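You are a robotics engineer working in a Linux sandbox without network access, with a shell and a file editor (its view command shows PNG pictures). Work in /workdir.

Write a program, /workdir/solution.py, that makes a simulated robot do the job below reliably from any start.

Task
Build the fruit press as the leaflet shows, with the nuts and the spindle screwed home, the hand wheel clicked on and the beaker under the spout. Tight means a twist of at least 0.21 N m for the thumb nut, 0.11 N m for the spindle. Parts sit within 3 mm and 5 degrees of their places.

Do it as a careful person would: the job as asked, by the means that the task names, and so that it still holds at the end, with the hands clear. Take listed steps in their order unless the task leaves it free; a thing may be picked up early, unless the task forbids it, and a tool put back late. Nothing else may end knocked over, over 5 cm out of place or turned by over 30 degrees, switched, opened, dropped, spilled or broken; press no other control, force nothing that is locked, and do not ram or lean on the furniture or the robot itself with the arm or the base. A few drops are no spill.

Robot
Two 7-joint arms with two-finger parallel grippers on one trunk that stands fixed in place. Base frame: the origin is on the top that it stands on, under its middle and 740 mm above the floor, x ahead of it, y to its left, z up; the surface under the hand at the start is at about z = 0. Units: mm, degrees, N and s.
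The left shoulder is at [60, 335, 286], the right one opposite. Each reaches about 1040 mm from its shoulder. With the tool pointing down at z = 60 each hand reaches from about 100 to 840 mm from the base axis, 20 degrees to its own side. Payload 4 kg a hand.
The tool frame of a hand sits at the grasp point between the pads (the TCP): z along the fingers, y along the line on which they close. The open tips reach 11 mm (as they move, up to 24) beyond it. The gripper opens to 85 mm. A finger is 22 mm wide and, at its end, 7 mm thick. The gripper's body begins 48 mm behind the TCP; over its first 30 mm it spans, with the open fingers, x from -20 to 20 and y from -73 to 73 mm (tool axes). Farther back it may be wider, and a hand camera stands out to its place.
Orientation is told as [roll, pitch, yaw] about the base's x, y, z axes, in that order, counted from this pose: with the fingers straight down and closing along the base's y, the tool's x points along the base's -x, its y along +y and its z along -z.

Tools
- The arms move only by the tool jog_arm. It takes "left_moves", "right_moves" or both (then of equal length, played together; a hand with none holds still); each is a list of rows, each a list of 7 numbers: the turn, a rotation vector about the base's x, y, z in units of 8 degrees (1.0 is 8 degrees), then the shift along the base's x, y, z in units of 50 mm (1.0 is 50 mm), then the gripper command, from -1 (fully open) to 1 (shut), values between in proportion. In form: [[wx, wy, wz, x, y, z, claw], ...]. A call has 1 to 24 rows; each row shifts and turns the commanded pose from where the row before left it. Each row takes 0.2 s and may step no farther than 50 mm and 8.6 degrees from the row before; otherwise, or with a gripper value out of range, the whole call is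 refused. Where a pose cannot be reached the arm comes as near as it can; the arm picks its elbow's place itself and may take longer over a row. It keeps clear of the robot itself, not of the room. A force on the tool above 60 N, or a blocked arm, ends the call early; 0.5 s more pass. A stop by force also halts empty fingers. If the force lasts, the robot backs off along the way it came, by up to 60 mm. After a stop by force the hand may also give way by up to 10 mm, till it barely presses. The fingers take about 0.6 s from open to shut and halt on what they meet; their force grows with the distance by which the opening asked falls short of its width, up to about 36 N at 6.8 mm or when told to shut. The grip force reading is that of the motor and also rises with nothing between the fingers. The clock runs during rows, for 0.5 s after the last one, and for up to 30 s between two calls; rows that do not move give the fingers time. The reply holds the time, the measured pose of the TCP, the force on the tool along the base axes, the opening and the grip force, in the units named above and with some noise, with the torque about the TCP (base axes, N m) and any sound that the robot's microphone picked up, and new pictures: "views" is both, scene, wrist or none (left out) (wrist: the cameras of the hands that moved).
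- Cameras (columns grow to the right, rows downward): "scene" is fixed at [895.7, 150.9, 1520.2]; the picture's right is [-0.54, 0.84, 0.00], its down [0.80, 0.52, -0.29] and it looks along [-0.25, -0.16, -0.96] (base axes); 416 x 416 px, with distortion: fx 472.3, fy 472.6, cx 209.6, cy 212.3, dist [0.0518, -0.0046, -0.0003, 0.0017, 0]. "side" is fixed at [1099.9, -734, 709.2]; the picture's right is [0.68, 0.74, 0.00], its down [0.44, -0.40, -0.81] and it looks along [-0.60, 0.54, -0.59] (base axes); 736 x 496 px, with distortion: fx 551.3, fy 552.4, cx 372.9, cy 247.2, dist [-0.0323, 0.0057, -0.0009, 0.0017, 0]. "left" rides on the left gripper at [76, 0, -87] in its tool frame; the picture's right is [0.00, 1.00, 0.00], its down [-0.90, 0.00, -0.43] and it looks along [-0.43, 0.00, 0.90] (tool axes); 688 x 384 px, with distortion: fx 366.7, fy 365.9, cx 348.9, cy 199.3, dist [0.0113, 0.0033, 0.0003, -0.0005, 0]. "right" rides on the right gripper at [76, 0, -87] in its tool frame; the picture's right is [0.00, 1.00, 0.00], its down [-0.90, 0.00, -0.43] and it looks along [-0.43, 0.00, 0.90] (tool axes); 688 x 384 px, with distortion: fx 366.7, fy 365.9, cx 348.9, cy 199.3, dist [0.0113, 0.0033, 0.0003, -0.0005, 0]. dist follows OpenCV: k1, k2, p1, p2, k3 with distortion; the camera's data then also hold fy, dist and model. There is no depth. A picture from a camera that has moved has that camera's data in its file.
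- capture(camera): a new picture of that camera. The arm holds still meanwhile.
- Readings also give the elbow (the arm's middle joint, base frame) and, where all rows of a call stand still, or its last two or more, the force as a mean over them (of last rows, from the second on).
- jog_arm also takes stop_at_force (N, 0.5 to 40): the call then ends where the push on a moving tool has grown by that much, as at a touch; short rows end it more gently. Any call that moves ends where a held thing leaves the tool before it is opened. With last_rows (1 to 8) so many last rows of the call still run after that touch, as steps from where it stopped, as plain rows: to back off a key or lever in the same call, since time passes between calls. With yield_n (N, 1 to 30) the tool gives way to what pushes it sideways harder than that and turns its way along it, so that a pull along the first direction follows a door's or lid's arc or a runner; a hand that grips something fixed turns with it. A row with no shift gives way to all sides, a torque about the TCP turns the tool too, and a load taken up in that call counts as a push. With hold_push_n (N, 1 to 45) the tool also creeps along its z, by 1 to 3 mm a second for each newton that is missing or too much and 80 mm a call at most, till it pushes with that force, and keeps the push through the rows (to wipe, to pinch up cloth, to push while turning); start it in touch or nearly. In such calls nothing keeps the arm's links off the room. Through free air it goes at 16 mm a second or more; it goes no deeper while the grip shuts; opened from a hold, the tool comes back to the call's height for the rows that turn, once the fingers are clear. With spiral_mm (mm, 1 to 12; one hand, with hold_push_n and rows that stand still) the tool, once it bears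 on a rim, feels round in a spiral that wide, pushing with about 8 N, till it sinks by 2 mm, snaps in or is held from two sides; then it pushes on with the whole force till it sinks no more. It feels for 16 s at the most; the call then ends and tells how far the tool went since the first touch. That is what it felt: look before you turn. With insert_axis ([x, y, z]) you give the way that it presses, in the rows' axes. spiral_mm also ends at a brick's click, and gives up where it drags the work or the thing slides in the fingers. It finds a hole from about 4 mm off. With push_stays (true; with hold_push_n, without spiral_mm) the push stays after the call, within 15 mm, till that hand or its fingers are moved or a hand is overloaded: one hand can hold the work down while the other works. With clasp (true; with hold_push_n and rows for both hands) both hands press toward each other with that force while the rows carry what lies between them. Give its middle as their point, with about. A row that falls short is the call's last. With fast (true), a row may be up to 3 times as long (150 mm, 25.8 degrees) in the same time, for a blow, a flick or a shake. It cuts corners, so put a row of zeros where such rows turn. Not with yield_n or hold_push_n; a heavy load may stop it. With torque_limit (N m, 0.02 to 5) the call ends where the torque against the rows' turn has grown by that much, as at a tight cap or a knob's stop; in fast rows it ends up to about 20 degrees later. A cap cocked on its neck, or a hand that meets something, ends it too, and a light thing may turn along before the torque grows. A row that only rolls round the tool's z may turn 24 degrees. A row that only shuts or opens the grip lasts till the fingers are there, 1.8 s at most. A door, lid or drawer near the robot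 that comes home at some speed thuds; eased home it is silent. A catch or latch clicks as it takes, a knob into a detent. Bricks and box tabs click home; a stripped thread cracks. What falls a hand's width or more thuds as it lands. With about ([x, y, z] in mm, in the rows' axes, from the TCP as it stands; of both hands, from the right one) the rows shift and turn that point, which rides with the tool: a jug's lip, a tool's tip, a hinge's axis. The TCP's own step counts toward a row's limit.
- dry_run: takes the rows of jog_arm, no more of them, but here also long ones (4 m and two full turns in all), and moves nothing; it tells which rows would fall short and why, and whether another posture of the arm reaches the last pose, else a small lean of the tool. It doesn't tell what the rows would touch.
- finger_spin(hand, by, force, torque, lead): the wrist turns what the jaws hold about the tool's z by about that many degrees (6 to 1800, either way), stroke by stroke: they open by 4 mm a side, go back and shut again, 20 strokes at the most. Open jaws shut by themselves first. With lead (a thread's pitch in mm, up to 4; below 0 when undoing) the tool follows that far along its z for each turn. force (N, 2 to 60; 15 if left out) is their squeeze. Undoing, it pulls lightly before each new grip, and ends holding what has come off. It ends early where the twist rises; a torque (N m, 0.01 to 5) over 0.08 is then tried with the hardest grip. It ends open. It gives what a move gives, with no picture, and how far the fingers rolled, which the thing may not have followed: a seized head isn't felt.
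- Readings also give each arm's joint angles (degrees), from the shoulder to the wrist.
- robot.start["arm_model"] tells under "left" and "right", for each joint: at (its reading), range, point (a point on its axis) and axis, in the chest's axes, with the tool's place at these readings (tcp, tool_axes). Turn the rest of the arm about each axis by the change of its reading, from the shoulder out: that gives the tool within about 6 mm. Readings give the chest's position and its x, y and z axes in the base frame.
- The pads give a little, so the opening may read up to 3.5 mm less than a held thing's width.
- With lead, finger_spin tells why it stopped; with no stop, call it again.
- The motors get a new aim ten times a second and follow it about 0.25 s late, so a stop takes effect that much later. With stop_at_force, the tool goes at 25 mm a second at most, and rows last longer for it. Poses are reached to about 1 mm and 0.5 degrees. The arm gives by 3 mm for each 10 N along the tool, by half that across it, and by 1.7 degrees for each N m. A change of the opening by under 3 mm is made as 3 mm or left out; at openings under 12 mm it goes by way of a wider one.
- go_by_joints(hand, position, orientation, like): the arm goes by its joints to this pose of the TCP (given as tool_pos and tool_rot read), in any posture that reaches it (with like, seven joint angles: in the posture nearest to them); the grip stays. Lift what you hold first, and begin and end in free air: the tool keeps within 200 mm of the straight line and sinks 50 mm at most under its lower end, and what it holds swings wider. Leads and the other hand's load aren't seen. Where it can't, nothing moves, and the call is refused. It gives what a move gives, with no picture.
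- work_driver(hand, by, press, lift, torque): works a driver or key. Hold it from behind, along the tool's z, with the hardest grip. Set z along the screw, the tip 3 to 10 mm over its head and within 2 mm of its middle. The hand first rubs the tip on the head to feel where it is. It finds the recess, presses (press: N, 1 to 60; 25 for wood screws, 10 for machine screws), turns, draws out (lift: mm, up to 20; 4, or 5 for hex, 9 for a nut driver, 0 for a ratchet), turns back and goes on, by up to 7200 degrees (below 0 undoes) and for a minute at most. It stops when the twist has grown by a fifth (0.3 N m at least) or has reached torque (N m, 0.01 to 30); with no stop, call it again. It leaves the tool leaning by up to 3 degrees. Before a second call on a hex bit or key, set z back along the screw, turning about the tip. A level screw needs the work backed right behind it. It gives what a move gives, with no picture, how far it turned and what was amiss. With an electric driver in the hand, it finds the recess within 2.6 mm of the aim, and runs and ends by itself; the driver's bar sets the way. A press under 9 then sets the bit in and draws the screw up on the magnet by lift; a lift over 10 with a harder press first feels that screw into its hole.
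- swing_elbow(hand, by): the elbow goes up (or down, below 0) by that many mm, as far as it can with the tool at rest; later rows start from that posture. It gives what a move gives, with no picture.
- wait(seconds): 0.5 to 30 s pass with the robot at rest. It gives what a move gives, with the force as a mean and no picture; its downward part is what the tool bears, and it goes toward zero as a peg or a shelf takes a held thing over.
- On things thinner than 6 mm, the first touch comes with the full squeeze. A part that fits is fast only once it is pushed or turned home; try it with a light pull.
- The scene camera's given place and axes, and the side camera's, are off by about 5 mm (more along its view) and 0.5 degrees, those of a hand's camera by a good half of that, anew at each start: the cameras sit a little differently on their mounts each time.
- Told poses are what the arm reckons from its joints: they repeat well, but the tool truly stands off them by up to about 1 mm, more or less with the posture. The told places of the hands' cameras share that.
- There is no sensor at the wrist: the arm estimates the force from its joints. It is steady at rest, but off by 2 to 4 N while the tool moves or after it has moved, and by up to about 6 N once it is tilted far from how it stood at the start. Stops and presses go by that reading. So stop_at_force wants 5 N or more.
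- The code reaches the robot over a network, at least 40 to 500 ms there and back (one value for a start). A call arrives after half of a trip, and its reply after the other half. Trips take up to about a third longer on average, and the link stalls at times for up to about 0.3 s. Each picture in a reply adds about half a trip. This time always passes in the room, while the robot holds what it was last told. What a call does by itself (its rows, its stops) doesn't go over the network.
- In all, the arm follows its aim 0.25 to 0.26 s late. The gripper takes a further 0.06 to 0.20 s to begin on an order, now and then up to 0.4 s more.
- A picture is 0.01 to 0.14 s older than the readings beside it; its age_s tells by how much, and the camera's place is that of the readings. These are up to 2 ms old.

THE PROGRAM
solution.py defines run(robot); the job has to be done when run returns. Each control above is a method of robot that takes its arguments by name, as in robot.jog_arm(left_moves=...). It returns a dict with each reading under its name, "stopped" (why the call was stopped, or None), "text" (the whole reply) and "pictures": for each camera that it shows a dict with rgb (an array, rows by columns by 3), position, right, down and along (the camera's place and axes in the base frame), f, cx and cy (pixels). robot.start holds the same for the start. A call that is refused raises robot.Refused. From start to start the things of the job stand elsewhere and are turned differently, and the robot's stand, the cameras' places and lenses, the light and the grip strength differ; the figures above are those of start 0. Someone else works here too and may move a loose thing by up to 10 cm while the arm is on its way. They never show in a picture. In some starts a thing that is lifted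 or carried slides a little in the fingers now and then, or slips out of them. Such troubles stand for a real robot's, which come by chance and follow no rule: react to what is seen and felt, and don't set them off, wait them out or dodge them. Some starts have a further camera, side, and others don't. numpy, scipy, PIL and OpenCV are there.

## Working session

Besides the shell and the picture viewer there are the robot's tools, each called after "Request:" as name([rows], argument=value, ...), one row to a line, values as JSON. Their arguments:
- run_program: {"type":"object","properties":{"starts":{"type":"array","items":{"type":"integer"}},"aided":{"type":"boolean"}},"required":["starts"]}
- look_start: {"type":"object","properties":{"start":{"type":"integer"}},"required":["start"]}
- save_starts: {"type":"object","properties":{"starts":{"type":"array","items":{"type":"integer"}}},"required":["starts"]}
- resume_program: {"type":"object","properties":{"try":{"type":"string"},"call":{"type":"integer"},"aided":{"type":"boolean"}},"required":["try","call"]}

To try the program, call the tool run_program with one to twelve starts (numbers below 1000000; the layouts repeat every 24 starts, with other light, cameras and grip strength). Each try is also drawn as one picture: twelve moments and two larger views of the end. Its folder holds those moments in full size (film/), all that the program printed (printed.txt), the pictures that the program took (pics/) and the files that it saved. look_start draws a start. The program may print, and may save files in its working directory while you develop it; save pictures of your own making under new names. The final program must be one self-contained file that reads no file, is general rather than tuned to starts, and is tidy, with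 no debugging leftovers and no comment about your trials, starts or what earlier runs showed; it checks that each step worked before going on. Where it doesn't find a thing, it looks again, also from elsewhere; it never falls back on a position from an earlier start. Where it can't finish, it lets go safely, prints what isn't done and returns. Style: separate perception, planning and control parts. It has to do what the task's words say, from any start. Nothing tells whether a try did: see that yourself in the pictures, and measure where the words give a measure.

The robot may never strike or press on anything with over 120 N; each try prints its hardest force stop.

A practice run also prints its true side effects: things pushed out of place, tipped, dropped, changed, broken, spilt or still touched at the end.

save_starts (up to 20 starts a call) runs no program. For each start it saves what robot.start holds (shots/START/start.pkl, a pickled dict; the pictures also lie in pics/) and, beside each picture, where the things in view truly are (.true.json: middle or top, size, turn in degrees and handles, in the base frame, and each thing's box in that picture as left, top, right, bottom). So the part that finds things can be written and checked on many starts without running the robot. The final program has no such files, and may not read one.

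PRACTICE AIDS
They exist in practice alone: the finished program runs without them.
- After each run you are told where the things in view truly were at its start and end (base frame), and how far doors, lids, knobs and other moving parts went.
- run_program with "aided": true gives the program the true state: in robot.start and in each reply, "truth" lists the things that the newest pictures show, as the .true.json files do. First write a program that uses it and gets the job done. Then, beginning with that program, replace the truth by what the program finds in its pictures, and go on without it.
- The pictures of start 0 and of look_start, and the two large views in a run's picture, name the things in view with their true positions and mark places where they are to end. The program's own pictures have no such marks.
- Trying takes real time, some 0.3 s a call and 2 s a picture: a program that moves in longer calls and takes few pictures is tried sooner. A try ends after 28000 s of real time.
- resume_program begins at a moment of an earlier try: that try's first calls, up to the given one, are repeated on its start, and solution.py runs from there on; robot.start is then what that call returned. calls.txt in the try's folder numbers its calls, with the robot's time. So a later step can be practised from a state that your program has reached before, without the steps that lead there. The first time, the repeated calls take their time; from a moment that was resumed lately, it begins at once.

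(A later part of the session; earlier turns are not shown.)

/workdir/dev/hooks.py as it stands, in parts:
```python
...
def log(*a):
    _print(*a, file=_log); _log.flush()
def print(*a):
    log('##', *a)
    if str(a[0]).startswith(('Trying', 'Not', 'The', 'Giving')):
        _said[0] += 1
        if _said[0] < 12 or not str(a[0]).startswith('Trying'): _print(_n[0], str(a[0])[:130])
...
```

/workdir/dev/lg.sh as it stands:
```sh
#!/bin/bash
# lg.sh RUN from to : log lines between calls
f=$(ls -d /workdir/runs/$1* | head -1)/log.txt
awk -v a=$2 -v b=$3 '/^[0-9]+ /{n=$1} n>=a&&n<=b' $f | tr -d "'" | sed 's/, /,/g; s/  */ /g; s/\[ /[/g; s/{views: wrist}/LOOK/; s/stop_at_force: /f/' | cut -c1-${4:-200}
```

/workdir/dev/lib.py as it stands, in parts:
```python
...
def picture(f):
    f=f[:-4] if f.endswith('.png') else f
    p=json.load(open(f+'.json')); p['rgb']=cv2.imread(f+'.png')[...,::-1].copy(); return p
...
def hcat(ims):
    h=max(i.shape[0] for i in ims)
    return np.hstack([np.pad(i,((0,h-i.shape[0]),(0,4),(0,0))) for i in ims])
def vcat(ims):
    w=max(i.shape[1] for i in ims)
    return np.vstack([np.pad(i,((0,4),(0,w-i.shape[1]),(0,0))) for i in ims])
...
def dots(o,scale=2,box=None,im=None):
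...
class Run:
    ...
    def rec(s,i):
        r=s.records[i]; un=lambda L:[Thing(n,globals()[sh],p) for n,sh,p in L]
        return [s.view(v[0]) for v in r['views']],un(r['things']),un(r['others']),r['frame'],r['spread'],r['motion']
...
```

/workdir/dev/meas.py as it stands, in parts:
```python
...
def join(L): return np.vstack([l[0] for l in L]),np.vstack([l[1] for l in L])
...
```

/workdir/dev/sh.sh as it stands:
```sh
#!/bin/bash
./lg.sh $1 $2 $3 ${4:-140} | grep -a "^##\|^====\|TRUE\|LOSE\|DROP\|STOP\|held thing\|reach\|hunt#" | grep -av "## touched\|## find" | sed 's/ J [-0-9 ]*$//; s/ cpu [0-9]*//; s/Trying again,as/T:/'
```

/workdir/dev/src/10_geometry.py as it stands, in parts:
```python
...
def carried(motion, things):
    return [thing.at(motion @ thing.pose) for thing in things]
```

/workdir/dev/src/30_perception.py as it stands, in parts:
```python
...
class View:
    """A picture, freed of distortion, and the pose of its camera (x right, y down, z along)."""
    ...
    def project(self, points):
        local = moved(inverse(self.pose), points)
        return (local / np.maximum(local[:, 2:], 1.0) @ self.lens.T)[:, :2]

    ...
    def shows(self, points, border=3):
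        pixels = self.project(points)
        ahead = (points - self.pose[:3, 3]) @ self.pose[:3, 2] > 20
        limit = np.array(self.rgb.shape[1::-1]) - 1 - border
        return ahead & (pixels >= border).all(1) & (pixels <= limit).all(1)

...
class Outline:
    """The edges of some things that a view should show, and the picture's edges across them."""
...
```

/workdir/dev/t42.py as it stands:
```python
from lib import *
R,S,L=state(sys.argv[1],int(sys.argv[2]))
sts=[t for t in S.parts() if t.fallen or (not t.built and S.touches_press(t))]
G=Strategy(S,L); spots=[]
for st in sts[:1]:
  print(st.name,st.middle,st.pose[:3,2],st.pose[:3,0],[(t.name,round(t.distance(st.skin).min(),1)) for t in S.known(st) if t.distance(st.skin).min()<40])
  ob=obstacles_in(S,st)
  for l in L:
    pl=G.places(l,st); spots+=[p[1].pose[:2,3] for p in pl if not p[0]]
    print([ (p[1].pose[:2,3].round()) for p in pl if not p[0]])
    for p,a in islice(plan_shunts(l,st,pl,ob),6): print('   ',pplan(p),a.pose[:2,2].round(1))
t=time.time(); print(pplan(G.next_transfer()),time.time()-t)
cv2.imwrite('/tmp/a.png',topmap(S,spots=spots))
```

View /tmp/a.png

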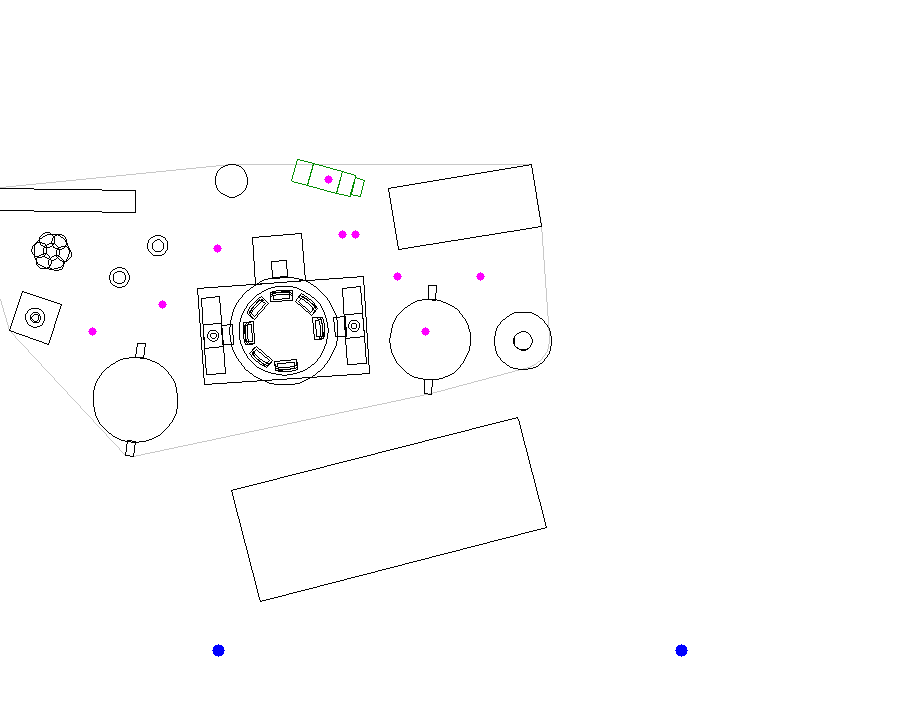

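```bash
cd /workdir/dev; ./sh.sh 015_start56 60 560 | grep -av "hunt#\|## grip\|SEARCH\|STOP.*force"
```

```text
 TRUE stave [536.0,221.0,242.0] yaw -179.0 tilt 0
 TRUE stave [535.0,222.0,127.0] yaw -179.0 tilt 0
## seated stave True [-0.1 0.1 -0.3] [-0.2 -0.2 0.1]
==== step 1 stave TRANSFER at call 70
## PLAN stave left 4.05 32 3.0 base
79 t287 l jog24 p[604.0,123.5,232.7] r[2.6,22.6,-124.4] F[-0.2,-1.0,-0.3] w0.0 STOP20: the held thing left the tool heard: thud
## T: the left arm was stopped: stopped in row 20 (left hand): the held thing left the tool; the commanded pose is now the meas
==== step 1 stave EMPTY at call 79
 LOSE stave [608.1 125.3 180.2]
 TRUE stave [729.0,56.0,57.0] yaw -79.0 tilt 0
 TRUE stave [683.0,113.0,7.0] yaw -80.0 tilt 94
## hunt stave 188 [684. 113. 7.] 94
==== step 1 stave TRANSFER at call 91
## PLAN stave left 3.22 32 2.33 base
 TRUE stave [533.0,325.0,242.0] yaw 1.0 tilt 0
 TRUE stave [533.0,324.0,127.0] yaw 1.0 tilt 0
## seated stave True [-0. -0.3 -0.2] [0.1 -0.2 0.1]
==== step 2 stave TRANSFER at call 108
## PLAN stave left 2.0 10 1.07 base
 TRUE stave [585.0,274.0,241.0] yaw -88.0 tilt 0
 TRUE stave [585.0,274.0,127.0] yaw -89.0 tilt 0
## seated stave True [-0.1 -0. -0.6] [0.1 -0.2 0. ]
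==== step 3 stave TRANSFER at call 125
## PLAN stave left 1.91 10 1.07 base
 TRUE stave [484.0,271.0,242.0] yaw 92.0 tilt 0
 TRUE stave [483.0,272.0,127.0] yaw 92.0 tilt 0
## seated stave True [-0.2 0.4 -0.5] [-0.3 -0.2 0.4]
==== step 4 stave TRANSFER at call 143
## PLAN stave left 1.25 10 0.4 base
 TRUE stave [569.0,310.0,241.0] yaw -43.0 tilt 0
## pushed 1.2
 TRUE stave [569.0,311.0,127.0] yaw -44.0 tilt 0
## seated stave True [-0. 0.3 0.2] [0.4 0. 0. ]
==== step 5 stave TRANSFER at call 162
## PLAN stave left 0.85 10 0.0 base
 TRUE stave [572.0,238.0,242.0] yaw -133.0 tilt 0
 TRUE stave [570.0,238.0,127.0] yaw -134.0 tilt 0
## seated stave True [-0.6 0.1 -0.2] [0.2 -0.3 -0.2]
==== step 6 stave TRANSFER at call 178
## PLAN stave right 4.79 32 2.77 rack
 TRUE stave [740.0,8.0,88.0] yaw -80.0 tilt 0
## seated stave True [0.8 -0.2 -0.8] [0.1 0.3 -0.3]
==== step 6 stave TRANSFER at call 207
## PLAN stave left 3.47 10 1.07 base
DROP stave [496.5 307.1 193. ]
## T: the left arm was stopped: a drop was injected.
==== step 6 stave EMPTY at call 220
 LOSE stave [496.7 307.1 243.9]
 TRUE stave [554.0,410.0,8.0] yaw -88.0 tilt 90
## hunt stave 97 [554. 410. 8.] 90
 LOSE stave [554.3 409.6 7.6]
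## hunt stave 120 [555. 409. 8.] 90
==== step 6 stave TRANSFER at call 241
## PLAN nut left 1.19 29.5 1.08 None
 TRUE thumb nut [678.0,380.0,47.0] yaw 32.0 tilt 0
 TRUE thumb nut [678.0,381.0,12.0] yaw 34.0 tilt 0
## seated nut True [0.4 0.3 0.4] [0.3 0. -0. ]
==== step 6 stave TRANSFER at call 257
## PLAN black hoop left 2.53 12 2.52 None
 TRUE black hoop [437.0,481.0,43.0] yaw 105.0 tilt 0
 TRUE black hoop [438.0,481.0,8.0] yaw 105.0 tilt 0
## seated black hoop True [0.1 -0.6 -0.1] [-0. -0.4 0.2]
==== step 6 stave TRANSFER at call 272
## PLAN black hoop left 2.52 12 2.52 None
## seated black hoop True [0.3 0.3 -0.1] [-0.1 -0.4 -0.1]
==== step 6 stave TRANSFER at call 287
## PLAN black hoop left 2.52 12 2.52 None
## seated black hoop True [-0.7 -0.7 0.1] [-0.1 -0.1 0.1]
==== step 6 stave TRANSFER at call 302
## PLAN black hoop left 2.52 12 2.52 None
## seated black hoop True [0.8 0.5 0.2] [-0. -0.2 0.2]
==== step 6 stave TRANSFER at call 317
## PLAN black hoop left 2.52 12 2.52 None
## seated black hoop True [0.5 -0.4 0.1] [-0. -0.1 -0.2]
==== step 6 stave TRANSFER at call 332
## PLAN black hoop left 2.52 12 2.52 None
## seated black hoop True [1.3 -0.6 0.4] [-0. -0.2 0.3]
==== step 6 stave TRANSFER at call 347
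## PLAN black hoop left 2.52 12 2.52 None
## seated black hoop True [1. -0.3 -0. ] [-0.1 -0.3 -0. ]
==== step 6 stave TRANSFER at call 362
## PLAN black hoop left 2.52 12 2.52 None
## seated black hoop True [-0.7 -0.2 0.2] [0. -0.1 0.1]
==== step 6 stave TRANSFER at call 377
## PLAN black hoop left 2.52 12 2.52 None
## seated black hoop True [1. 0.6 0.2] [-0.1 -0.2 -0.2]
## Giving up on a step: the stave could not be put in its place
==== step 7 stave TRANSFER at call 393
## PLAN black hoop left 2.52 12 2.52 None
## seated black hoop True [0.7 -0.2 0.1] [0. -0.1 -0. ]
==== step 7 stave TRANSFER at call 408
## PLAN black hoop left 2.52 12 2.52 None
## seated black hoop True [0.4 -0.2 0.3] [0. -0.2 -0. ]
==== step 7 stave TRANSFER at call 423
## PLAN black hoop left 2.52 12 2.52 None
## seated black hoop True [0.4 -0.5 0.3] [-0. -0.2 0.1]
==== step 7 stave TRANSFER at call 438
## PLAN black hoop left 2.52 12 2.52 None
## seated black hoop True [0.6 -0.6 0.1] [0.1 -0.2 0. ]
==== step 7 stave TRANSFER at call 453
## PLAN black hoop left 2.52 12 2.52 None
## seated black hoop True [0.6 -0.1 0.2] [-0.1 -0.2 0.1]
==== step 7 stave TRANSFER at call 468
## PLAN black hoop left 2.52 12 2.52 None
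## seated black hoop True [-0.2 -0.2 0.1] [0. -0.4 -0.2]
==== step 7 stave TRANSFER at call 483
## PLAN black hoop left 2.52 12 2.52 None
## seated black hoop True [1.1 0.2 0.3] [-0.1 -0.2 -0. ]
==== step 7 stave TRANSFER at call 498
## PLAN black hoop left 2.52 12 2.52 None
505 t1390 l jog7 {f20} p[514.4,501.8,50.0] r[0.2,0.0,-165.1] F[-0.6,-1.0,-1.0] w0.0 STOP5: the held thing left the tool
## T: the left arm was stopped: stopped in row 5 (left hand): the held thing left the tool; the commanded pose is now the measu
==== step 7 stave EMPTY at call 505
 LOSE black hoop [439.6 481.8 30.1]
## hunt black hoop 399 [439. 481. 8.] 0
 LOSE stave [498.5 307.4 126.9]
## hunt stave 0 [550. 297. 138.] 14
## hunt stave 12 [329. 71. 40.] 93
 LOSE stave [328.5 70.8 39.9]
## hunt stave 22 [315. 5. 78.] 58
==== step 6 stave TRANSFER at call 534
## PLAN black hoop left 2.52 12 2.52 None
 TRUE black hoop [439.0,481.0,42.0] yaw 105.0 tilt 0
## seated black hoop True [-0.1 0. 0.1] [-0.1 -0.4 0.3]
==== step 6 stave TRANSFER at call 549
## PLAN black hoop left 2.52 12 2.52 None
```

```bash
cd /workdir/dev; OMP_NUM_THREADS=1 python3 t42.py 015_start56 272; cp /tmp/a.png /tmp/b.png;  OMP_NUM_THREADS=1 python3 t42.py 015_start65 $(grep -a -B3 "no arm can" ../runs/015_start65/log.txt | grep -a "====" | head -1 | sed 's/.*call //; s/ cpu.*//'); python3 -c "
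import cv2,numpy as np
cv2.imwrite('/tmp/a.png',np.hstack([cv2.imread('/tmp/b.png')[100:,:700],cv2.imread('/tmp/a.png')[100:,:700]]))"
```

```text
stave [686.27 113.4    6.85] [ 0.98  0.17 -0.07] [-0.06 -0.07 -1.  ] [('base', np.float64(37.3)), ('rack', np.float64(18.2))]
[array([698., 161.]), array([598., -59.]), array([598., 101.]), array([498.,  21.]), array([578., 521.])]
    stave@[686. 113.   7.] L cost 10.8 w32 -> None [623. -15.  10.] tilt 94 [-0.5 -0.9]
    stave@[686. 113.   7.] L cost 10.9 w32 -> None [711. 210.  10.] tilt 94 [-0.3 -1. ]
    stave@[686. 113.   7.] L cost 11.2 w32 -> None [591. 570.  10.] tilt 94 [-0.3 -1. ]
    stave@[686. 113.   7.] L cost 10.6 w32 -> None [623. -15.  10.] tilt 94 [-0.5 -0.9]
    stave@[686. 113.   7.] L cost 10.7 w32 -> None [711. 210.  10.] tilt 94 [-0.3 -1. ]
    stave@[686. 113.   7.] L cost 11.0 w32 -> None [591. 570.  10.] tilt 94 [-0.3 -1. ]
[array([598., -59.]), array([698., 161.]), array([598., 101.]), array([498.,  21.]), array([618.,  21.])]
    stave@[686. 113.   7.] R cost 11.5 w32 -> None [585. -10.  10.] tilt 94 [ 0.3 -1. ]
    stave@[686. 113.   7.] R cost 13.4 w32 -> None [605.  70.  10.] tilt 94 [ 0.3 -1. ]
    stave@[686. 113.   7.] R cost 11.4 w32 -> None [585. -10.  10.] tilt 94 [ 0.3 -1. ]
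    stave@[686. 113.   7.] R cost 13.4 w32 -> None [605.  70.  10.] tilt 94 [ 0.3 -1. ]
    stave@[686. 113.   7.] R cost 11.8 w32 -> None [585. -10.  10.] tilt 94 [ 0.3 -1. ]
    stave@[686. 113.   7.] R cost 14.4 w32 -> None [605.  70.  10.] tilt 94 [ 0.3 -1. ]
black hoop@[438. 481.   8.] L cost 2.5 w12 -> None [438. 481.   0.] tilt 0 8.610568523406982
stave [495.61 109.82   6.18] [-0.99  0.09 -0.07] [ 0.07  0.03 -1.  ] [('base', np.float64(6.6))]
[array([536.,  39.]), array([456.,  19.]), array([676., 119.]), array([536., 439.]), array([476.,  99.])]
[array([536.,  39.]), array([456.,  19.]), array([676., 119.]), array([616.,  59.]), array([476.,  99.])]
None 14.094278573989868
```

View /tmp/a.png

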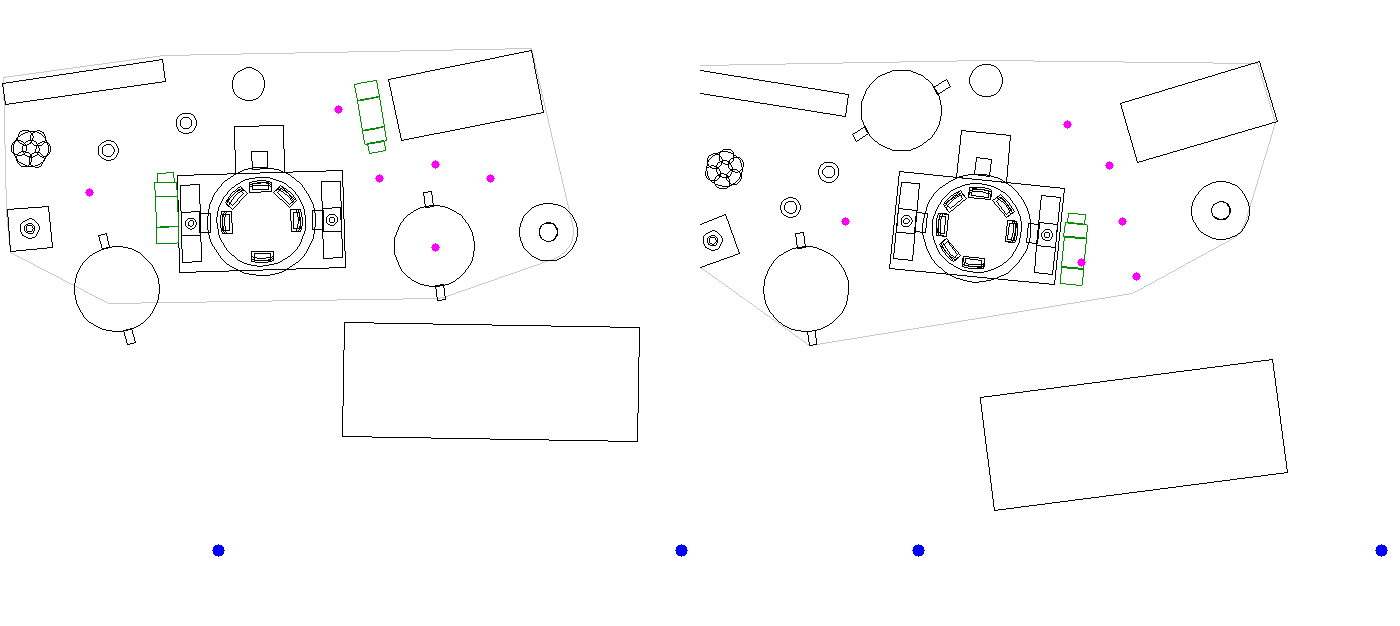

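```bash
cd /workdir/dev; ./sh.sh 015_start52 30 215 | grep -av "hunt#\|## grip\|SEARCH\|STOP.*force\|reach" | head -90; grep -a -B4 "not held as" ../runs/015_start52/log.txt | cut -c1-190
```

```text
 TRUE stave [536.0,222.0,241.0] yaw 179.0 tilt 0
## pushed -0.1
 TRUE stave [536.0,221.0,127.0] yaw 179.0 tilt 0
## seated stave True [-0.2 0.1 -0.9] [-0.3 0.3 0.2]
==== step 1 stave TRANSFER at call 43
## PLAN stave left 3.99 32 3.0 base
DROP stave [728.3 -71. 33.3]
## T: the left arm was stopped: a drop was injected.
==== step 1 stave EMPTY at call 52
 LOSE stave [728.2 -71.1 84.3]
## hunt stave 84 [728. -71. 56.] 0
==== step 1 stave TRANSFER at call 64
## PLAN stave left 3.9 32 3.0 base
 TRUE stave [538.0,324.0,242.0] yaw -2.0 tilt 0
 TRUE stave [537.0,322.0,127.0] yaw -1.0 tilt 0
## seated stave True [-0.7 -0.4 0.6] [0.1 0.3 -0.1]
==== step 2 stave TRANSFER at call 81
## PLAN stave left 3.62 32 2.33 base
 TRUE stave [588.0,271.0,241.0] yaw -91.0 tilt 0
 TRUE stave [588.0,271.0,127.0] yaw -92.0 tilt 0
## seated stave True [-0.1 0.4 0.5] [-0.1 -0.2 -0.5]
==== step 3 stave TRANSFER at call 98
## PLAN stave left 3.1 10 1.07 base
## T: the left arm does not get to where it is sent.
==== step 3 stave EMPTY at call 108
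 TRUE stave [722.0,-19.0,90.0] yaw -83.0 tilt 0
## seated stave True [-0.1 -0.8 -0.7] [-0.3 -0.1 -0.8]
==== step 3 stave TRANSFER at call 117
## PLAN stave left 3.59 32 2.33 base
 TRUE stave [485.0,274.0,236.0] yaw 89.0 tilt 0
## T: the stave is not held as it should be.
==== step 3 stave EMPTY at call 128
 TRUE stave [681.0,-128.0,82.0] yaw -83.0 tilt 1
## pushed 2.4
## T: the left arm does not get to where it is sent.
==== step 3 stave EMPTY at call 138
## seated stave True [2.5 0.5 -1.5] [-0. 0.4 0.6]
==== step 3 stave TRANSFER at call 143
## PLAN stave left 7.25 32 2.33 base
 TRUE stave [486.0,273.0,242.0] yaw 89.0 tilt 0
## T: the stave is not held as it should be.
==== step 3 stave EMPTY at call 154
 TRUE stave [682.0,-129.0,89.0] yaw -82.0 tilt 0
 TRUE stave [682.0,-130.0,57.0] yaw -82.0 tilt 0
## seated stave True [1. -0.7 -1.6] [-0. -0.1 -0.2]
==== step 3 stave TRANSFER at call 165
## PLAN stave left 7.33 32 2.33 base
 TRUE stave [483.0,272.0,239.0] yaw 88.0 tilt 4
## T: the stave is not held as it should be.
==== step 3 stave EMPTY at call 176
 TRUE stave [687.0,-128.0,84.0] yaw -82.0 tilt 6
## seated stave True [0.6 -0.2 -1.9] [-0.1 0.2 -0.1]
==== step 3 stave TRANSFER at call 187
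## PLAN stave left 7.33 32 2.33 base
 TRUE stave [489.0,273.0,242.0] yaw 89.0 tilt 0
## T: the stave is not held as it should be.
==== step 3 stave EMPTY at call 198
 TRUE stave [680.0,-130.0,90.0] yaw -82.0 tilt 0
## seated stave True [-0.1 -0.5 -1.6] [-0. -0.1 0.1]
==== step 3 stave TRANSFER at call 210
## PLAN stave left 7.32 32 2.33 base
128 t385 l jog1 {'views': 'wrist'} p[493.7, 273.8, 293.6] r[-0.1, -20.4, 178.6] F[0.4, -0.1, 0.7] w31.6   J 13 34 12 66 -7 101 0
   TRUE stave [485.0, 274.0, 236.0] yaw 89.0 tilt 0
   fit#164 v128 stavex1 sup 0.32 ext 126 d[3.  0.4 3.4] [ 0.  -0.8 -0.1] -> [485.4 273.9 185.9] 178.5 mid[486.5 273.9 236.8]
   fit#165 v128 stavex1 sup 0.32 ext 126 d[2.8 0.4 3.6] [ 0.  -0.8 -0.1] -> [485.3 273.9 185.8] 178.5 mid[486.3 273.9 236.7]
## Trying again, as the stave is not held as it should be.
--
154 t442 l jog1 {'views': 'wrist'} p[494.6, 272.5, 294.1] r[0.1, -20.1, 178.9] F[0.6, -1.1, -0.9] w31.6   J 12 34 11 66 -6 101 -1
   TRUE stave [486.0, 273.0, 242.0] yaw 89.0 tilt 0
   fit#173 v154 stavex1 sup 0.27 ext 122 d[ 1.2  0.1 -1.5] [ 0.  -0.3 -0.1] -> [487.1 272.4 191.2] 178.9 mid[487.6 272.5 242.1]
   fit#174 v154 stavex1 sup 0.24 ext 127 d[-0.3  0.1  1.2] [ 0.1  5.3 -0.1] -> [493.6 272.4 189.2] 178.8 mid[489.1 272.5 239.9]
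## Trying again, as the stave is not held as it should be.
--
176 t495 l jog1 {'views': 'wrist'} p[494.5, 272.1, 293.2] r[0.3, -20.0, 178.2] F[-1.5, -1.9, 0.0] w31.6   J 12 34 10 66 -6 101 0
   TRUE stave [483.0, 272.0, 239.0] yaw 88.0 tilt 4
   fit#182 v176 stavex1 sup 0.29 ext 124 d[0.9 0.  3.3] [-0.   0.1  0.2] -> [486.2 271.6 186.3] 178.2 mid[486.  271.8 237.2]
   fit#183 v176 stavex1 sup 0.29 ext 124 d[0.7 0.  3.6] [-0.   0.2  0.2] -> [486.1 271.6 186.1] 178.2 mid[485.8 271.8 237. ]
## Trying again, as the stave is not held as it should be.
--
198 t548 l jog1 {'views': 'wrist'} p[495.1, 272.1, 295.1] r[-0.2, -19.8, 178.5] F[0.7, -0.8, 0.4] w31.6   J 12 34 11 66 -6 101 -1
   TRUE stave [489.0, 273.0, 242.0] yaw 89.0 tilt 0
   fit#191 v198 stavex1 sup 0.31 ext 122 d[ 1.8  0.3 -1.9] [ 0.1 -0.5 -0.1] -> [489.2 272.5 191.8] 178.5 mid[489.6 272.4 242.7]
   fit#192 v198 stavex1 sup 0.28 ext 127 d[0.2 0.2 1. ] [ 0.  5. -0.] -> [495.6 272.3 189.7] 178.4 mid[491.1 272.4 240.4]
## Trying again, as the stave is not held as it should be.
```

```bash
cd /workdir/dev; for s in 53 57 55 49; do echo "== $s"; grep -a -B5 "stave is not where" ../runs/015_start$s/log.txt | cut -c1-170 | sed 's/  */ /g'; done
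```

```text
== 53
73 t272 l jog24 p[723.4, 21.3, 210.9] r[0.2, 11.8, 170.9] F[-0.9, 0.3, -0.1] w59.3 J 30 58 16 32 -11 80 -13
74 t273 l jog2 p[723.4, 21.0, 173.4] r[-0.2, 10.2, 170.8] F[-1.2, 0.6, 1.2] w59.3 J 30 60 16 33 -11 78 -13
75 t273 l jog1 {'views': 'wrist'} p[723.3, 21.3, 174.1] r[-0.2, 10.2, 170.8] F[-1.3, 0.6, 1.3] w59.3 J 30 60 16 33 -11 78 -13
 fit#83 v75 stavex1 sup 0.28 ext 92 d[-6.5 8.3 0. ] [0. 0. 1.8] -> [724.1 29.9 5.1] -7.4 mid[724. 29.8 56. ]
 LOSE stave [729.1 20.6 56. ]
## Trying again, as the stave is not where it should be.
--
116 t388 l jog17 p[741.4, 128.1, 175.8] r[-2.0, 16.4, 81.9] F[-0.9, 1.2, 1.1] w39.8 J 9 64 -2 26 -15 88 88
117 t388 l jog1 {'views': 'wrist'} p[741.3, 128.5, 176.2] r[-2.0, 16.4, 82.0] F[-1.1, 0.3, 0.7] w39.8 J 9 64 -2 26 -15 88 88
 fit#108 v117 rackx5 sup 0.60 ext 500 d[6.5 0.3 0. ] [ 0. 0. -3.] -> [712. 50. 0.] -10.7 mid[712. 50. 9.5]
 fit#109 v117 stavex1 sup 0.15 ext 75 d[-0.4 -0.5 -0. ] [ 0. -0.1 -0. ] -> [753.6 121. 6. ] -10.7 mid[753.4 121. 56.9]
 LOSE stave [753.9 121.4 56.9]
## Trying again, as the stave is not where it should be.
--
 TRUE stave [681.0, -36.0, 27.0] yaw 88.0 tilt 94
 TRUE stave [686.0, 27.0, 57.0] yaw -100.0 tilt 0
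 fit#158 v218 stavex1 sup 0.27 ext 122 d[0.6 1.7 0.4] [-0.3 -1.9 0.7] -> [669.6 -23.2 6.4] 169.8 mid[671.3 -23.8 57.3]
## seated stave False [0. 0. 0.] [0. 0. 0.]
 LOSE stave [672.1 -22.3 56.9]
## Trying again, as the stave is not where it should be.
--
 fit#231 v339 stavex1 sup 0.43 ext 105 d[ 5.1 -3.5 -0. ] [ 0. 0. -7.6] -> [703.8 21.8 6.7] -10.5 mid[694.2 23.8 56.7]
340 t1064 l jog4 p[676.6, 27.8, 139.4] r[0.5, 9.9, 169.7] F[-2.5, -0.3, 0.7] w42.1 J 44 57 43 56 -37 68 2
341 t1065 l jog1 {'views': 'wrist'} p[676.4, 27.7, 139.5] r[0.5, 9.9, 169.8] F[-2.5, -0.2, 0.6] w42.1 J 44 57 43 56 -37 68 2
 fit#232 v341 stavex1 sup 0.40 ext 116 d[-0.3 0.2 0. ] [0. 0. 0.2] -> [703.5 22.1 6.7] -10.3 mid[694. 24.1 56.7]
 LOSE stave [694.2 23.8 56.7]
## Trying again, as the stave is not where it should be.
== 57
41 t157 l jog1 {'views': 'wrist'} p[538.1, 209.7, 243.0] r[0.0, 30.5, 99.4] F[1.2, -0.4, -1.9] w39.7 J -12 26 -10 94 -30 60 98
 TRUE stave [540.0, 199.0, 127.0] yaw -170.0 tilt 0
 fit#101 v41 stavex1 sup 0.42 ext 64 d[ 0.5 -0. 0.9] [ 0.2 -0.2 0. ] -> [540. 198.5 76.9] -80.6 mid[539.9 198.7 127.8]
## seated stave False [0. 0. 0.] [0. 0. 0.]
 LOSE stave [539.8 199.2 126.9]
## Trying again, as the stave is not where it should be.
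== 55
 TRUE stave [676.0, -38.0, 57.0] yaw -84.0 tilt 0
 TRUE stave [667.0, 56.0, 57.0] yaw -84.0 tilt 0
 fit#211 v363 stavex1 sup 0.14 ext 113 d[-0.8 -1.6 0.5] [ 1.5 1.1 -0.3] -> [674.6 75.4 6.5] 4.1 mid[675.6 74.1 57.4]
## seated stave False [0. 0. 0.] [0. 0. 0.]
 LOSE stave [676.2 75.8 56.9]
## Trying again, as the stave is not where it should be.
== 49
276 t891 l jog17 p[739.4, 183.4, 88.9] r[2.2, -0.1, -105.1] F[0.1, 0.0, 0.7] w62.5 J 19 64 23 40 -22 76 -79
277 t892 l jog1 {'views': 'wrist'} p[739.3, 183.4, 89.2] r[2.2, -0.1, -105.1] F[0.7, -0.1, 1.0] w62.5 J 19 64 23 40 -22 76 -79
 TRUE stave [688.0, 151.0, 8.0] yaw 163.0 tilt 90
 fit#180 v277 stavex1 sup 0.00 ext 162 d[1.9 0. 0. ] [0. 0. 1.] -> [726.7 126.3 6.3] 177.5 mid[739. 175.7 6.6]
 LOSE stave [740.9 175.6 6.6]
## Trying again, as the stave is not where it should be.
```

```bash
cd /workdir/dev; cat > t43.py <<'EOF'
from lib import *
ims=[]
for a in sys.argv[1:]:
    s,i=a.split(':'); R=Run(s if '_' in s else '015_start'+s); V,T,O,fr,sp,M=R.rec(int(i)); v=V[0]
    im=dots(Outline(v,carried(M,T),O,4),1); ims.append(im)
cv2.imwrite('/tmp/a.png',vcat([hcat(ims[i:i+2]) for i in range(0,len(ims),2)]))
EOF
OMP_NUM_THREADS=1 python3 t43.py 52:173 53:83 53:109 53:158 57:101 55:211
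```

```text
(no output)
```

View /tmp/a.png

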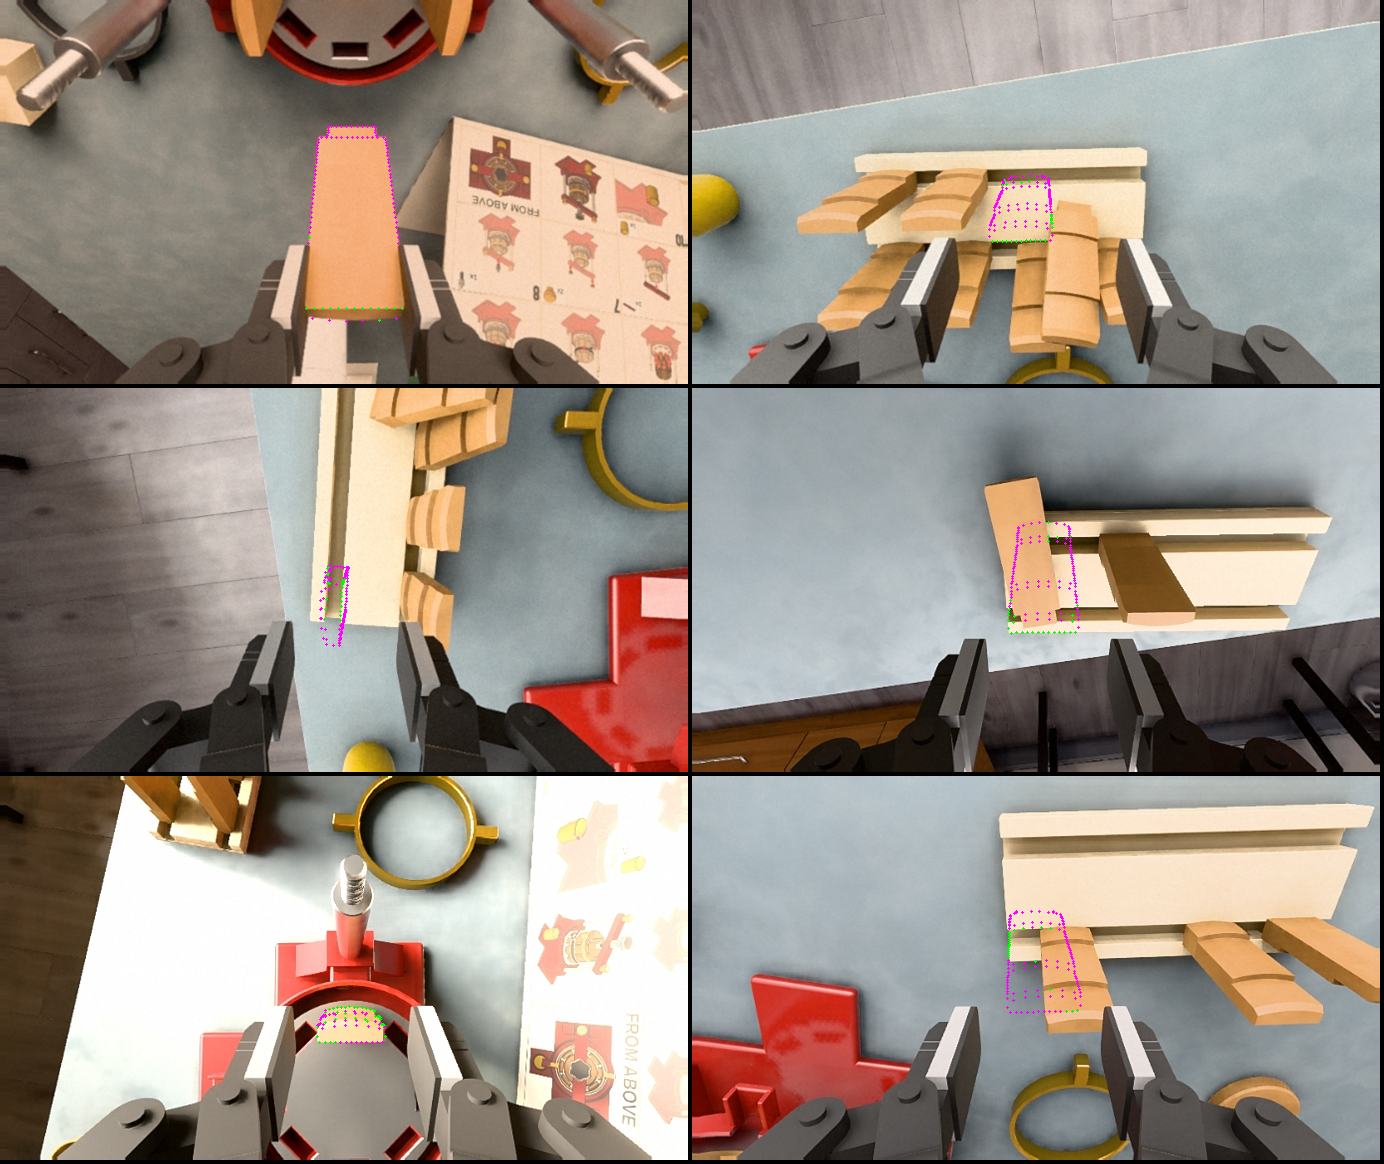

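```bash
cd /workdir/dev; ./sh.sh 015_start53 40 345 | grep -av "hunt#\|## grip\|SEARCH\|reach" | cut -c1-110
```

```text
 TRUE stave [682.0,6.0,67.0] yaw -109.0 tilt 27
 TRUE stave [666.0,31.0,58.0] yaw -97.0 tilt 11
## hunt stave 61 [688. 131. 56.] 0
 LOSE stave [688.5 131.3 56.1]
## hunt stave 72 [744. 124. 56.] 0
 LOSE stave [673.8 28.6 56.9]
## hunt stave 53 [729. 21. 56.] 0
==== step 0 stave TRANSFER at call 55
## PLAN stave left 4.26 32 1.67 base
 TRUE stave [478.0,206.0,241.0] yaw -180.0 tilt 0
68 t260 l jog12 {f7} p[477.9,213.1,181.1] r[0.3,10.1,89.0] F[-1.4,-0.2,1.3] w31.6 STOP12: force
 TRUE stave [478.0,207.0,127.0] yaw 179.0 tilt 0
## seated stave True [0.3 0.2 -1. ] [-0.5 -0. -0.4]
==== step 1 stave TRANSFER at call 72
## PLAN stave left 2.53 32 1.67 base
 LOSE stave [729.1 20.6 56. ]
## T: the stave is not where it should be.
## hunt stave 82 [667. 30. 57.] 11
==== step 1 stave TRANSFER at call 83
## PLAN stave left 2.45 32 1.67 base
 TRUE stave [477.0,307.0,241.0] yaw 0.0 tilt 1
95 t345 l jog11 {f7} p[477.6,302.7,181.2] r[0.4,10.4,-90.5] F[-1.3,-0.5,1.7] w31.6 STOP11: force
 TRUE stave [477.0,309.0,127.0] yaw 0.0 tilt 0
## seated stave True [-0.5 -0.4 -0.4] [0.1 0.1 0.2]
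==== step 2 stave TRANSFER at call 99
## PLAN stave left 4.02 32 1.67 base
 TRUE stave [687.0,6.0,67.0] yaw -112.0 tilt 27
 TRUE stave [530.0,258.0,242.0] yaw -87.0 tilt 0
 TRUE stave [670.0,-22.0,57.0] yaw -101.0 tilt 0
 TRUE stave [672.0,31.0,58.0] yaw -101.0 tilt 11
 TRUE stave [689.0,80.0,57.0] yaw -100.0 tilt 0
 TRUE stave [699.0,132.0,57.0] yaw -100.0 tilt 0
111 t378 l jog11 {f7} p[522.4,258.0,179.4] r[-0.2,10.3,177.9] F[-1.4,-0.9,1.8] w32.0 STOP11: force
 TRUE stave [528.0,258.0,127.0] yaw -89.0 tilt 0
## seated stave True [-0.1 -0.2 0.5] [-0. -0.1 1. ]
==== step 3 stave TRANSFER at call 115
## PLAN stave left 3.5 10 1.07 base
 LOSE stave [753.9 121.4 56.9]
## T: the stave is not where it should be.
## hunt stave 117 [686. 6. 66.] 27
 LOSE stave [685.8 5.8 66.3]
## hunt stave 88 [687. 5. 66.] 27
==== step 3 stave TRANSFER at call 134
## PLAN stave left 2.77 10 0.4 base
 TRUE stave [689.0,6.0,66.0] yaw -112.0 tilt 29
 TRUE stave [428.0,259.0,241.0] yaw 89.0 tilt 0
148 t515 l jog11 {f7} p[430.2,254.9,182.4] r[0.0,7.1,-90.4] F[-1.8,0.5,1.9] w10.1 STOP11: force
 TRUE stave [427.0,258.0,127.0] yaw 90.0 tilt 0
## seated stave True [0.3 0.1 -0.5] [-0.2 0.1 0. ]
==== step 4 stave TRANSFER at call 152
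## PLAN stave left 0.48 10 0.0 base
 TRUE stave [514.0,293.0,241.0] yaw -45.0 tilt 0
165 t552 l jog11 {f7} p[509.2,293.4,182.8] r[-0.5,1.6,134.6] F[-2.0,0.6,1.3] w10.1 STOP11: force
166 t553 l jog5 {f13} p[510.0,293.5,182.7] r[-0.4,1.7,134.1] F[-1.2,-0.6,1.3] w10.1 STOP5: force
## pushed 2.7
 TRUE stave [513.0,294.0,127.0] yaw -46.0 tilt 0
## seated stave True [0.1 0.3 -0. ] [0.2 0. -0.7]
==== step 5 stave TRANSFER at call 170
## PLAN stave left 0.57 10 0.0 base
 TRUE stave [512.0,222.0,241.0] yaw -136.0 tilt 0
182 t588 l jog11 {f7} p[511.5,223.4,182.0] r[-0.3,-0.3,-135.1] F[-0.8,-0.6,1.8] w10.1 STOP11: force
 TRUE stave [513.0,222.0,127.0] yaw -135.0 tilt 0
## seated stave True [-0.3 -0.1 -0.2] [-0.3 -0. 0.1]
==== step 6 stave TRANSFER at call 186
## PLAN stave right 3.82 32 1.46 rack
 TRUE stave [689.0,-24.0,76.0] yaw 79.0 tilt 20
214 t677 r jog12 {f7} p[670.0,-25.2,100.6] r[-0.8,-6.1,-10.9] F[-0.2,-1.8,-2.2] w31.6 STOP8: force
 TRUE stave [681.0,-36.0,27.0] yaw 88.0 tilt 94
 TRUE stave [686.0,27.0,57.0] yaw -100.0 tilt 0
## seated stave False [0. 0. 0.] [0. 0. 0.]
 LOSE stave [672.1 -22.3 56.9]
## T: the stave is not where it should be.
## hunt stave 176 [683. -37. 26.] 94
==== step 6 stave TRANSFER at call 227
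## PLAN stave left 7.16 32 2.22 rack
236 t755 l jog6 {f20} p[631.5,-34.9,67.1] r[2.6,40.3,179.9] F[-1.8,1.7,-0.4] w0.0 STOP6: the held thing left t
## T: the left arm was stopped: stopped in row 6 (left hand): the held thing left the tool; the commanded pose
==== step 6 stave EMPTY at call 236
 LOSE stave [680.3 -36.8 55.6]
 TRUE stave [677.0,-38.0,27.0] yaw 88.0 tilt 95
## hunt stave 180 [680. -39. 25.] 95
==== step 6 stave TRANSFER at call 249
## PLAN stave left 6.44 32 2.24 rack
 TRUE stave [676.0,-26.0,86.0] yaw -100.0 tilt 0
 TRUE stave [677.0,-25.0,57.0] yaw -101.0 tilt 0
## seated stave True [-0.2 0.2 -0.8] [0.3 0.3 -0.4]
==== step 6 stave TRANSFER at call 267
## PLAN stave left 3.48 10 0.4 base
DROP stave [604. 70.4 136. ]
## T: the left arm was stopped: a drop was injected.
==== step 6 stave EMPTY at call 279
 LOSE stave [604.8 70.9 186.9]
 TRUE stave [623.0,-65.0,16.0] yaw -164.0 tilt 90
## hunt stave 126 [623. -66. 15.] 90
 LOSE stave [622.8 -66.4 15. ]
## hunt stave 133 [625. -66. 15.] 90
==== step 6 stave TRANSFER at call 299
## PLAN stave right 4.13 13 1.75 rack
 TRUE stave [679.0,-25.0,90.0] yaw 80.0 tilt 0
 TRUE stave [678.0,-25.0,57.0] yaw 80.0 tilt 0
## seated stave True [0.2 0.6 -1.3] [0.1 -0. -0.2]
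==== step 6 stave TRANSFER at call 318
## PLAN stave left 4.54 10 0.8 base
 TRUE stave [441.0,294.0,240.0] yaw 45.0 tilt 4
332 t1048 l jog11 {f7} p[444.9,293.2,182.6] r[-0.3,-8.9,-135.3] F[0.0,1.1,0.4] w10.1 STOP11: force
333 t1049 l jog5 {f13} p[445.7,293.6,182.7] r[-0.1,-9.5,-135.3] F[-0.4,0.9,0.4] w10.1 STOP4: force
## pushed 3.4
 TRUE stave [441.0,294.0,127.0] yaw 44.0 tilt 0
## seated stave True [-0.6 0.3 -0.6] [0.1 -0.1 -0.2]
==== step 7 stave TRANSFER at call 337
## PLAN stave left 1.27 32 1.14 rack
 LOSE stave [694.2 23.8 56.7]
## T: the stave is not where it should be.
```

```bash
cd /workdir/dev; cat > t44.py <<'EOF'
from lib import *
def table_chroma(p):
    v=View(p); g=np.stack(np.meshgrid(np.arange(250,750,8),np.arange(-500,700,8),[0]),-1).reshape(-1,3).astype(float)
    g=g[v.shows(g)]
    if len(g)<200: return None
    px=v.project(g).round().astype(int); c=v.rgb[px[:,1],px[:,0]]
    c=c[(c.max(1)<245)&(c.sum(1)>150)]
    if len(c)<100: return None
    l=np.log(c+6); rb=l[:,0]-l[:,2]; k=rb<np.percentile(rb,50)
    return np.median(np.c_[l[k,0]-l[k,1],l[k,1]-l[k,2],c[k,1]],0)
for d in sorted(glob.glob('/workdir/runs/01[345]_start*'))+sorted(glob.glob('/workdir/shots/*'))[:0]:
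    out=[]
    for cam in ('scene','left','right'):
        fs=sorted(glob.glob(d+f'/pics/*_{cam}.png'))[:40:3]
        c=[x for x in (table_chroma(picture(f)) for f in fs) if x is not None]
        if c: c=np.array(c); out.append('%s %5.2f %5.2f|%5.2f %5.2f sd %.2f %.2f'%(cam[0],*c[0,:2],*np.median(c,0)[:2],*c.std(0)[:2]))
    print(d[-11:],'  '.join(out))
EOF
OMP_NUM_THREADS=1 python3 t44.py
```

```text
013_start24 s -0.10 -0.02|-0.10 -0.02 sd 0.00 0.00  l -0.05 -0.01|-0.02 -0.00 sd 0.03 0.00  r -0.09 -0.04|-0.10 -0.04 sd 0.00 0.00
013_start25 s -0.05  0.02|-0.05  0.02 sd 0.00 0.00  l -0.06  0.02|-0.07  0.02 sd 0.00 0.00  r -0.10 -0.01|-0.10 -0.01 sd 0.00 0.00
013_start26 s -0.09 -0.00|-0.09 -0.00 sd 0.00 0.00  l -0.11 -0.02|-0.11 -0.02 sd 0.00 0.00  r -0.06  0.00|-0.06  0.00 sd 0.00 0.00
013_start28 s -0.15 -0.08|-0.15 -0.08 sd 0.00 0.00  l -0.08 -0.04|-0.08 -0.04 sd 0.01 0.00  r -0.08 -0.06|-0.08 -0.06 sd 0.00 0.00
013_start29 s -0.13 -0.09|-0.13 -0.09 sd 0.00 0.00  l -0.13 -0.09|-0.14 -0.09 sd 0.01 0.00  r -0.15 -0.10|-0.15 -0.10 sd 0.00 0.00
013_start30 s -0.12 -0.08|-0.12 -0.08 sd 0.00 0.00  l -0.11 -0.07|-0.11 -0.07 sd 0.01 0.00  r -0.09 -0.05|-0.09 -0.05 sd 0.00 0.00
013_start31 s -0.02  0.06|-0.02  0.06 sd 0.00 0.00  l -0.09  0.03|-0.10  0.03 sd 0.00 0.00  r -0.07  0.02|-0.07  0.02 sd 0.00 0.00
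013_start32 s -0.05  0.02|-0.05  0.02 sd 0.00 0.00  l -0.04  0.04|-0.04  0.04 sd 0.01 0.01  r -0.04  0.03|-0.04  0.03 sd 0.00 0.00
014_start24 s -0.10 -0.02|-0.10 -0.02 sd 0.00 0.00  l -0.05 -0.01|-0.05 -0.01 sd 0.00 0.00  r -0.09 -0.04|-0.09 -0.04 sd 0.01 0.00
014_start28 s -0.15 -0.08|-0.15 -0.08 sd 0.00 0.00  l -0.08 -0.04|-0.08 -0.04 sd 0.01 0.00  r -0.08 -0.06|-0.08 -0.06 sd 0.00 0.00
014_start33 s -0.10  0.01|-0.10  0.01 sd 0.00 0.00  l -0.09  0.01|-0.09  0.01 sd 0.00 0.00  r -0.09  0.01|-0.09  0.01 sd 0.00 0.00
014_start34 s -0.11 -0.04|-0.11 -0.04 sd 0.00 0.00  l -0.09 -0.03|-0.09 -0.03 sd 0.00 0.00  r -0.10 -0.02|-0.10 -0.02 sd 0.00 0.00
014_start35 s -0.08  0.01|-0.08  0.01 sd 0.00 0.00  l -0.10 -0.01|-0.10 -0.00 sd 0.02 0.01  r -0.11 -0.02|-0.11 -0.02 sd 0.00 0.00
014_start36 s -0.08  0.02|-0.08  0.02 sd 0.00 0.00  l -0.07  0.04|-0.08  0.04 sd 0.00 0.00  r -0.08  0.02|-0.08  0.02 sd 0.00 0.00
014_start37 s -0.10  0.00|-0.10  0.00 sd 0.00 0.00  l -0.10 -0.03|-0.11 -0.03 sd 0.00 0.00  r -0.10 -0.03|-0.10 -0.03 sd 0.00 0.00
014_start38 s -0.12 -0.06|-0.12 -0.06 sd 0.00 0.00  l -0.09 -0.06|-0.10 -0.06 sd 0.00 0.00  r -0.10 -0.08|-0.10 -0.08 sd 0.00 0.00
014_start39 s -0.06  0.02|-0.06  0.02 sd 0.00 0.00  l -0.09  0.00|-0.09  0.00 sd 0.00 0.00  r -0.10 -0.00|-0.10 -0.00 sd 0.00 0.00
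014_start40 s -0.11  0.02|-0.11  0.02 sd 0.00 0.00  l -0.07  0.01|-0.07  0.01 sd 0.00 0.00  r -0.09  0.01|-0.09  0.01 sd 0.00 0.00
014_start41 s -0.08  0.00|-0.08  0.00 sd 0.00 0.00  l -0.00  0.03|-0.01  0.02 sd 0.00 0.00  r -0.02  0.05|-0.02  0.05 sd 0.00 0.00
014_start42 s -0.12  0.01|-0.12  0.01 sd 0.00 0.00  l -0.10 -0.04|-0.10 -0.04 sd 0.00 0.00  r -0.10 -0.01|-0.10 -0.01 sd 0.00 0.00
015_start48 s -0.01  0.02|-0.01  0.02 sd 0.00 0.00  l -0.03 -0.02|-0.10 -0.03 sd 0.02 0.00  r -0.07 -0.02|-0.09 -0.03 sd 0.01 0.00
015_start49 s -0.08 -0.01|-0.08 -0.01 sd 0.00 0.00  l -0.07  0.01|-0.07  0.01 sd 0.00 0.00  r -0.04  0.04|-0.04  0.04 sd 0.00 0.00
015_start50 s -0.13 -0.06|-0.13 -0.06 sd 0.00 0.00  l -0.04 -0.02|-0.05 -0.02 sd 0.00 0.00  r -0.07 -0.04|-0.08 -0.05 sd 0.01 0.00
015_start51 s -0.10 -0.00|-0.10 -0.00 sd 0.00 0.00  l -0.11  0.05|-0.11  0.05 sd 0.01 0.00  r -0.08  0.02|-0.08  0.02 sd 0.00 0.00
015_start52 s -0.06  0.02|-0.06  0.02 sd 0.00 0.00  l  0.06  0.09| 0.05  0.09 sd 0.01 0.00  r -0.03  0.04|-0.03  0.04 sd 0.00 0.00
015_start53 s -0.14 -0.06|-0.14 -0.06 sd 0.00 0.00  l -0.07 -0.01|-0.07 -0.01 sd 0.00 0.00  r -0.05 -0.02|-0.06 -0.03 sd 0.01 0.00
015_start54 s -0.09 -0.03|-0.09 -0.03 sd 0.00 0.00  l -0.07 -0.01|-0.07 -0.01 sd 0.00 0.00  r -0.12 -0.05|-0.12 -0.05 sd 0.00 0.00
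015_start55 s -0.10 -0.04|-0.10 -0.04 sd 0.00 0.00  l -0.06 -0.03|-0.07 -0.03 sd 0.01 0.00  r -0.12 -0.05|-0.12 -0.05 sd 0.00 0.00
015_start56 s -0.12 -0.08|-0.12 -0.08 sd 0.00 0.00  l -0.07 -0.05|-0.08 -0.05 sd 0.01 0.00  r -0.12 -0.05|-0.12 -0.05 sd 0.01 0.01
015_start57 s -0.09 -0.00|-0.09 -0.00 sd 0.00 0.00  l -0.04  0.03|-0.05  0.03 sd 0.01 0.00  r -0.09  0.03|-0.09  0.03 sd 0.01 0.01
015_start65 s -0.08 -0.02|-0.08 -0.02 sd 0.00 0.00  l -0.09 -0.02|-0.10 -0.02 sd 0.01 0.00  r -0.10 -0.03|-0.10 -0.03 sd 0.00 0.00
015_start66 s -0.17 -0.10|-0.17 -0.10 sd 0.00 0.00  l -0.14 -0.07|-0.15 -0.07 sd 0.01 0.01  r -0.15 -0.09|-0.15 -0.09 sd 0.00 0.00
```

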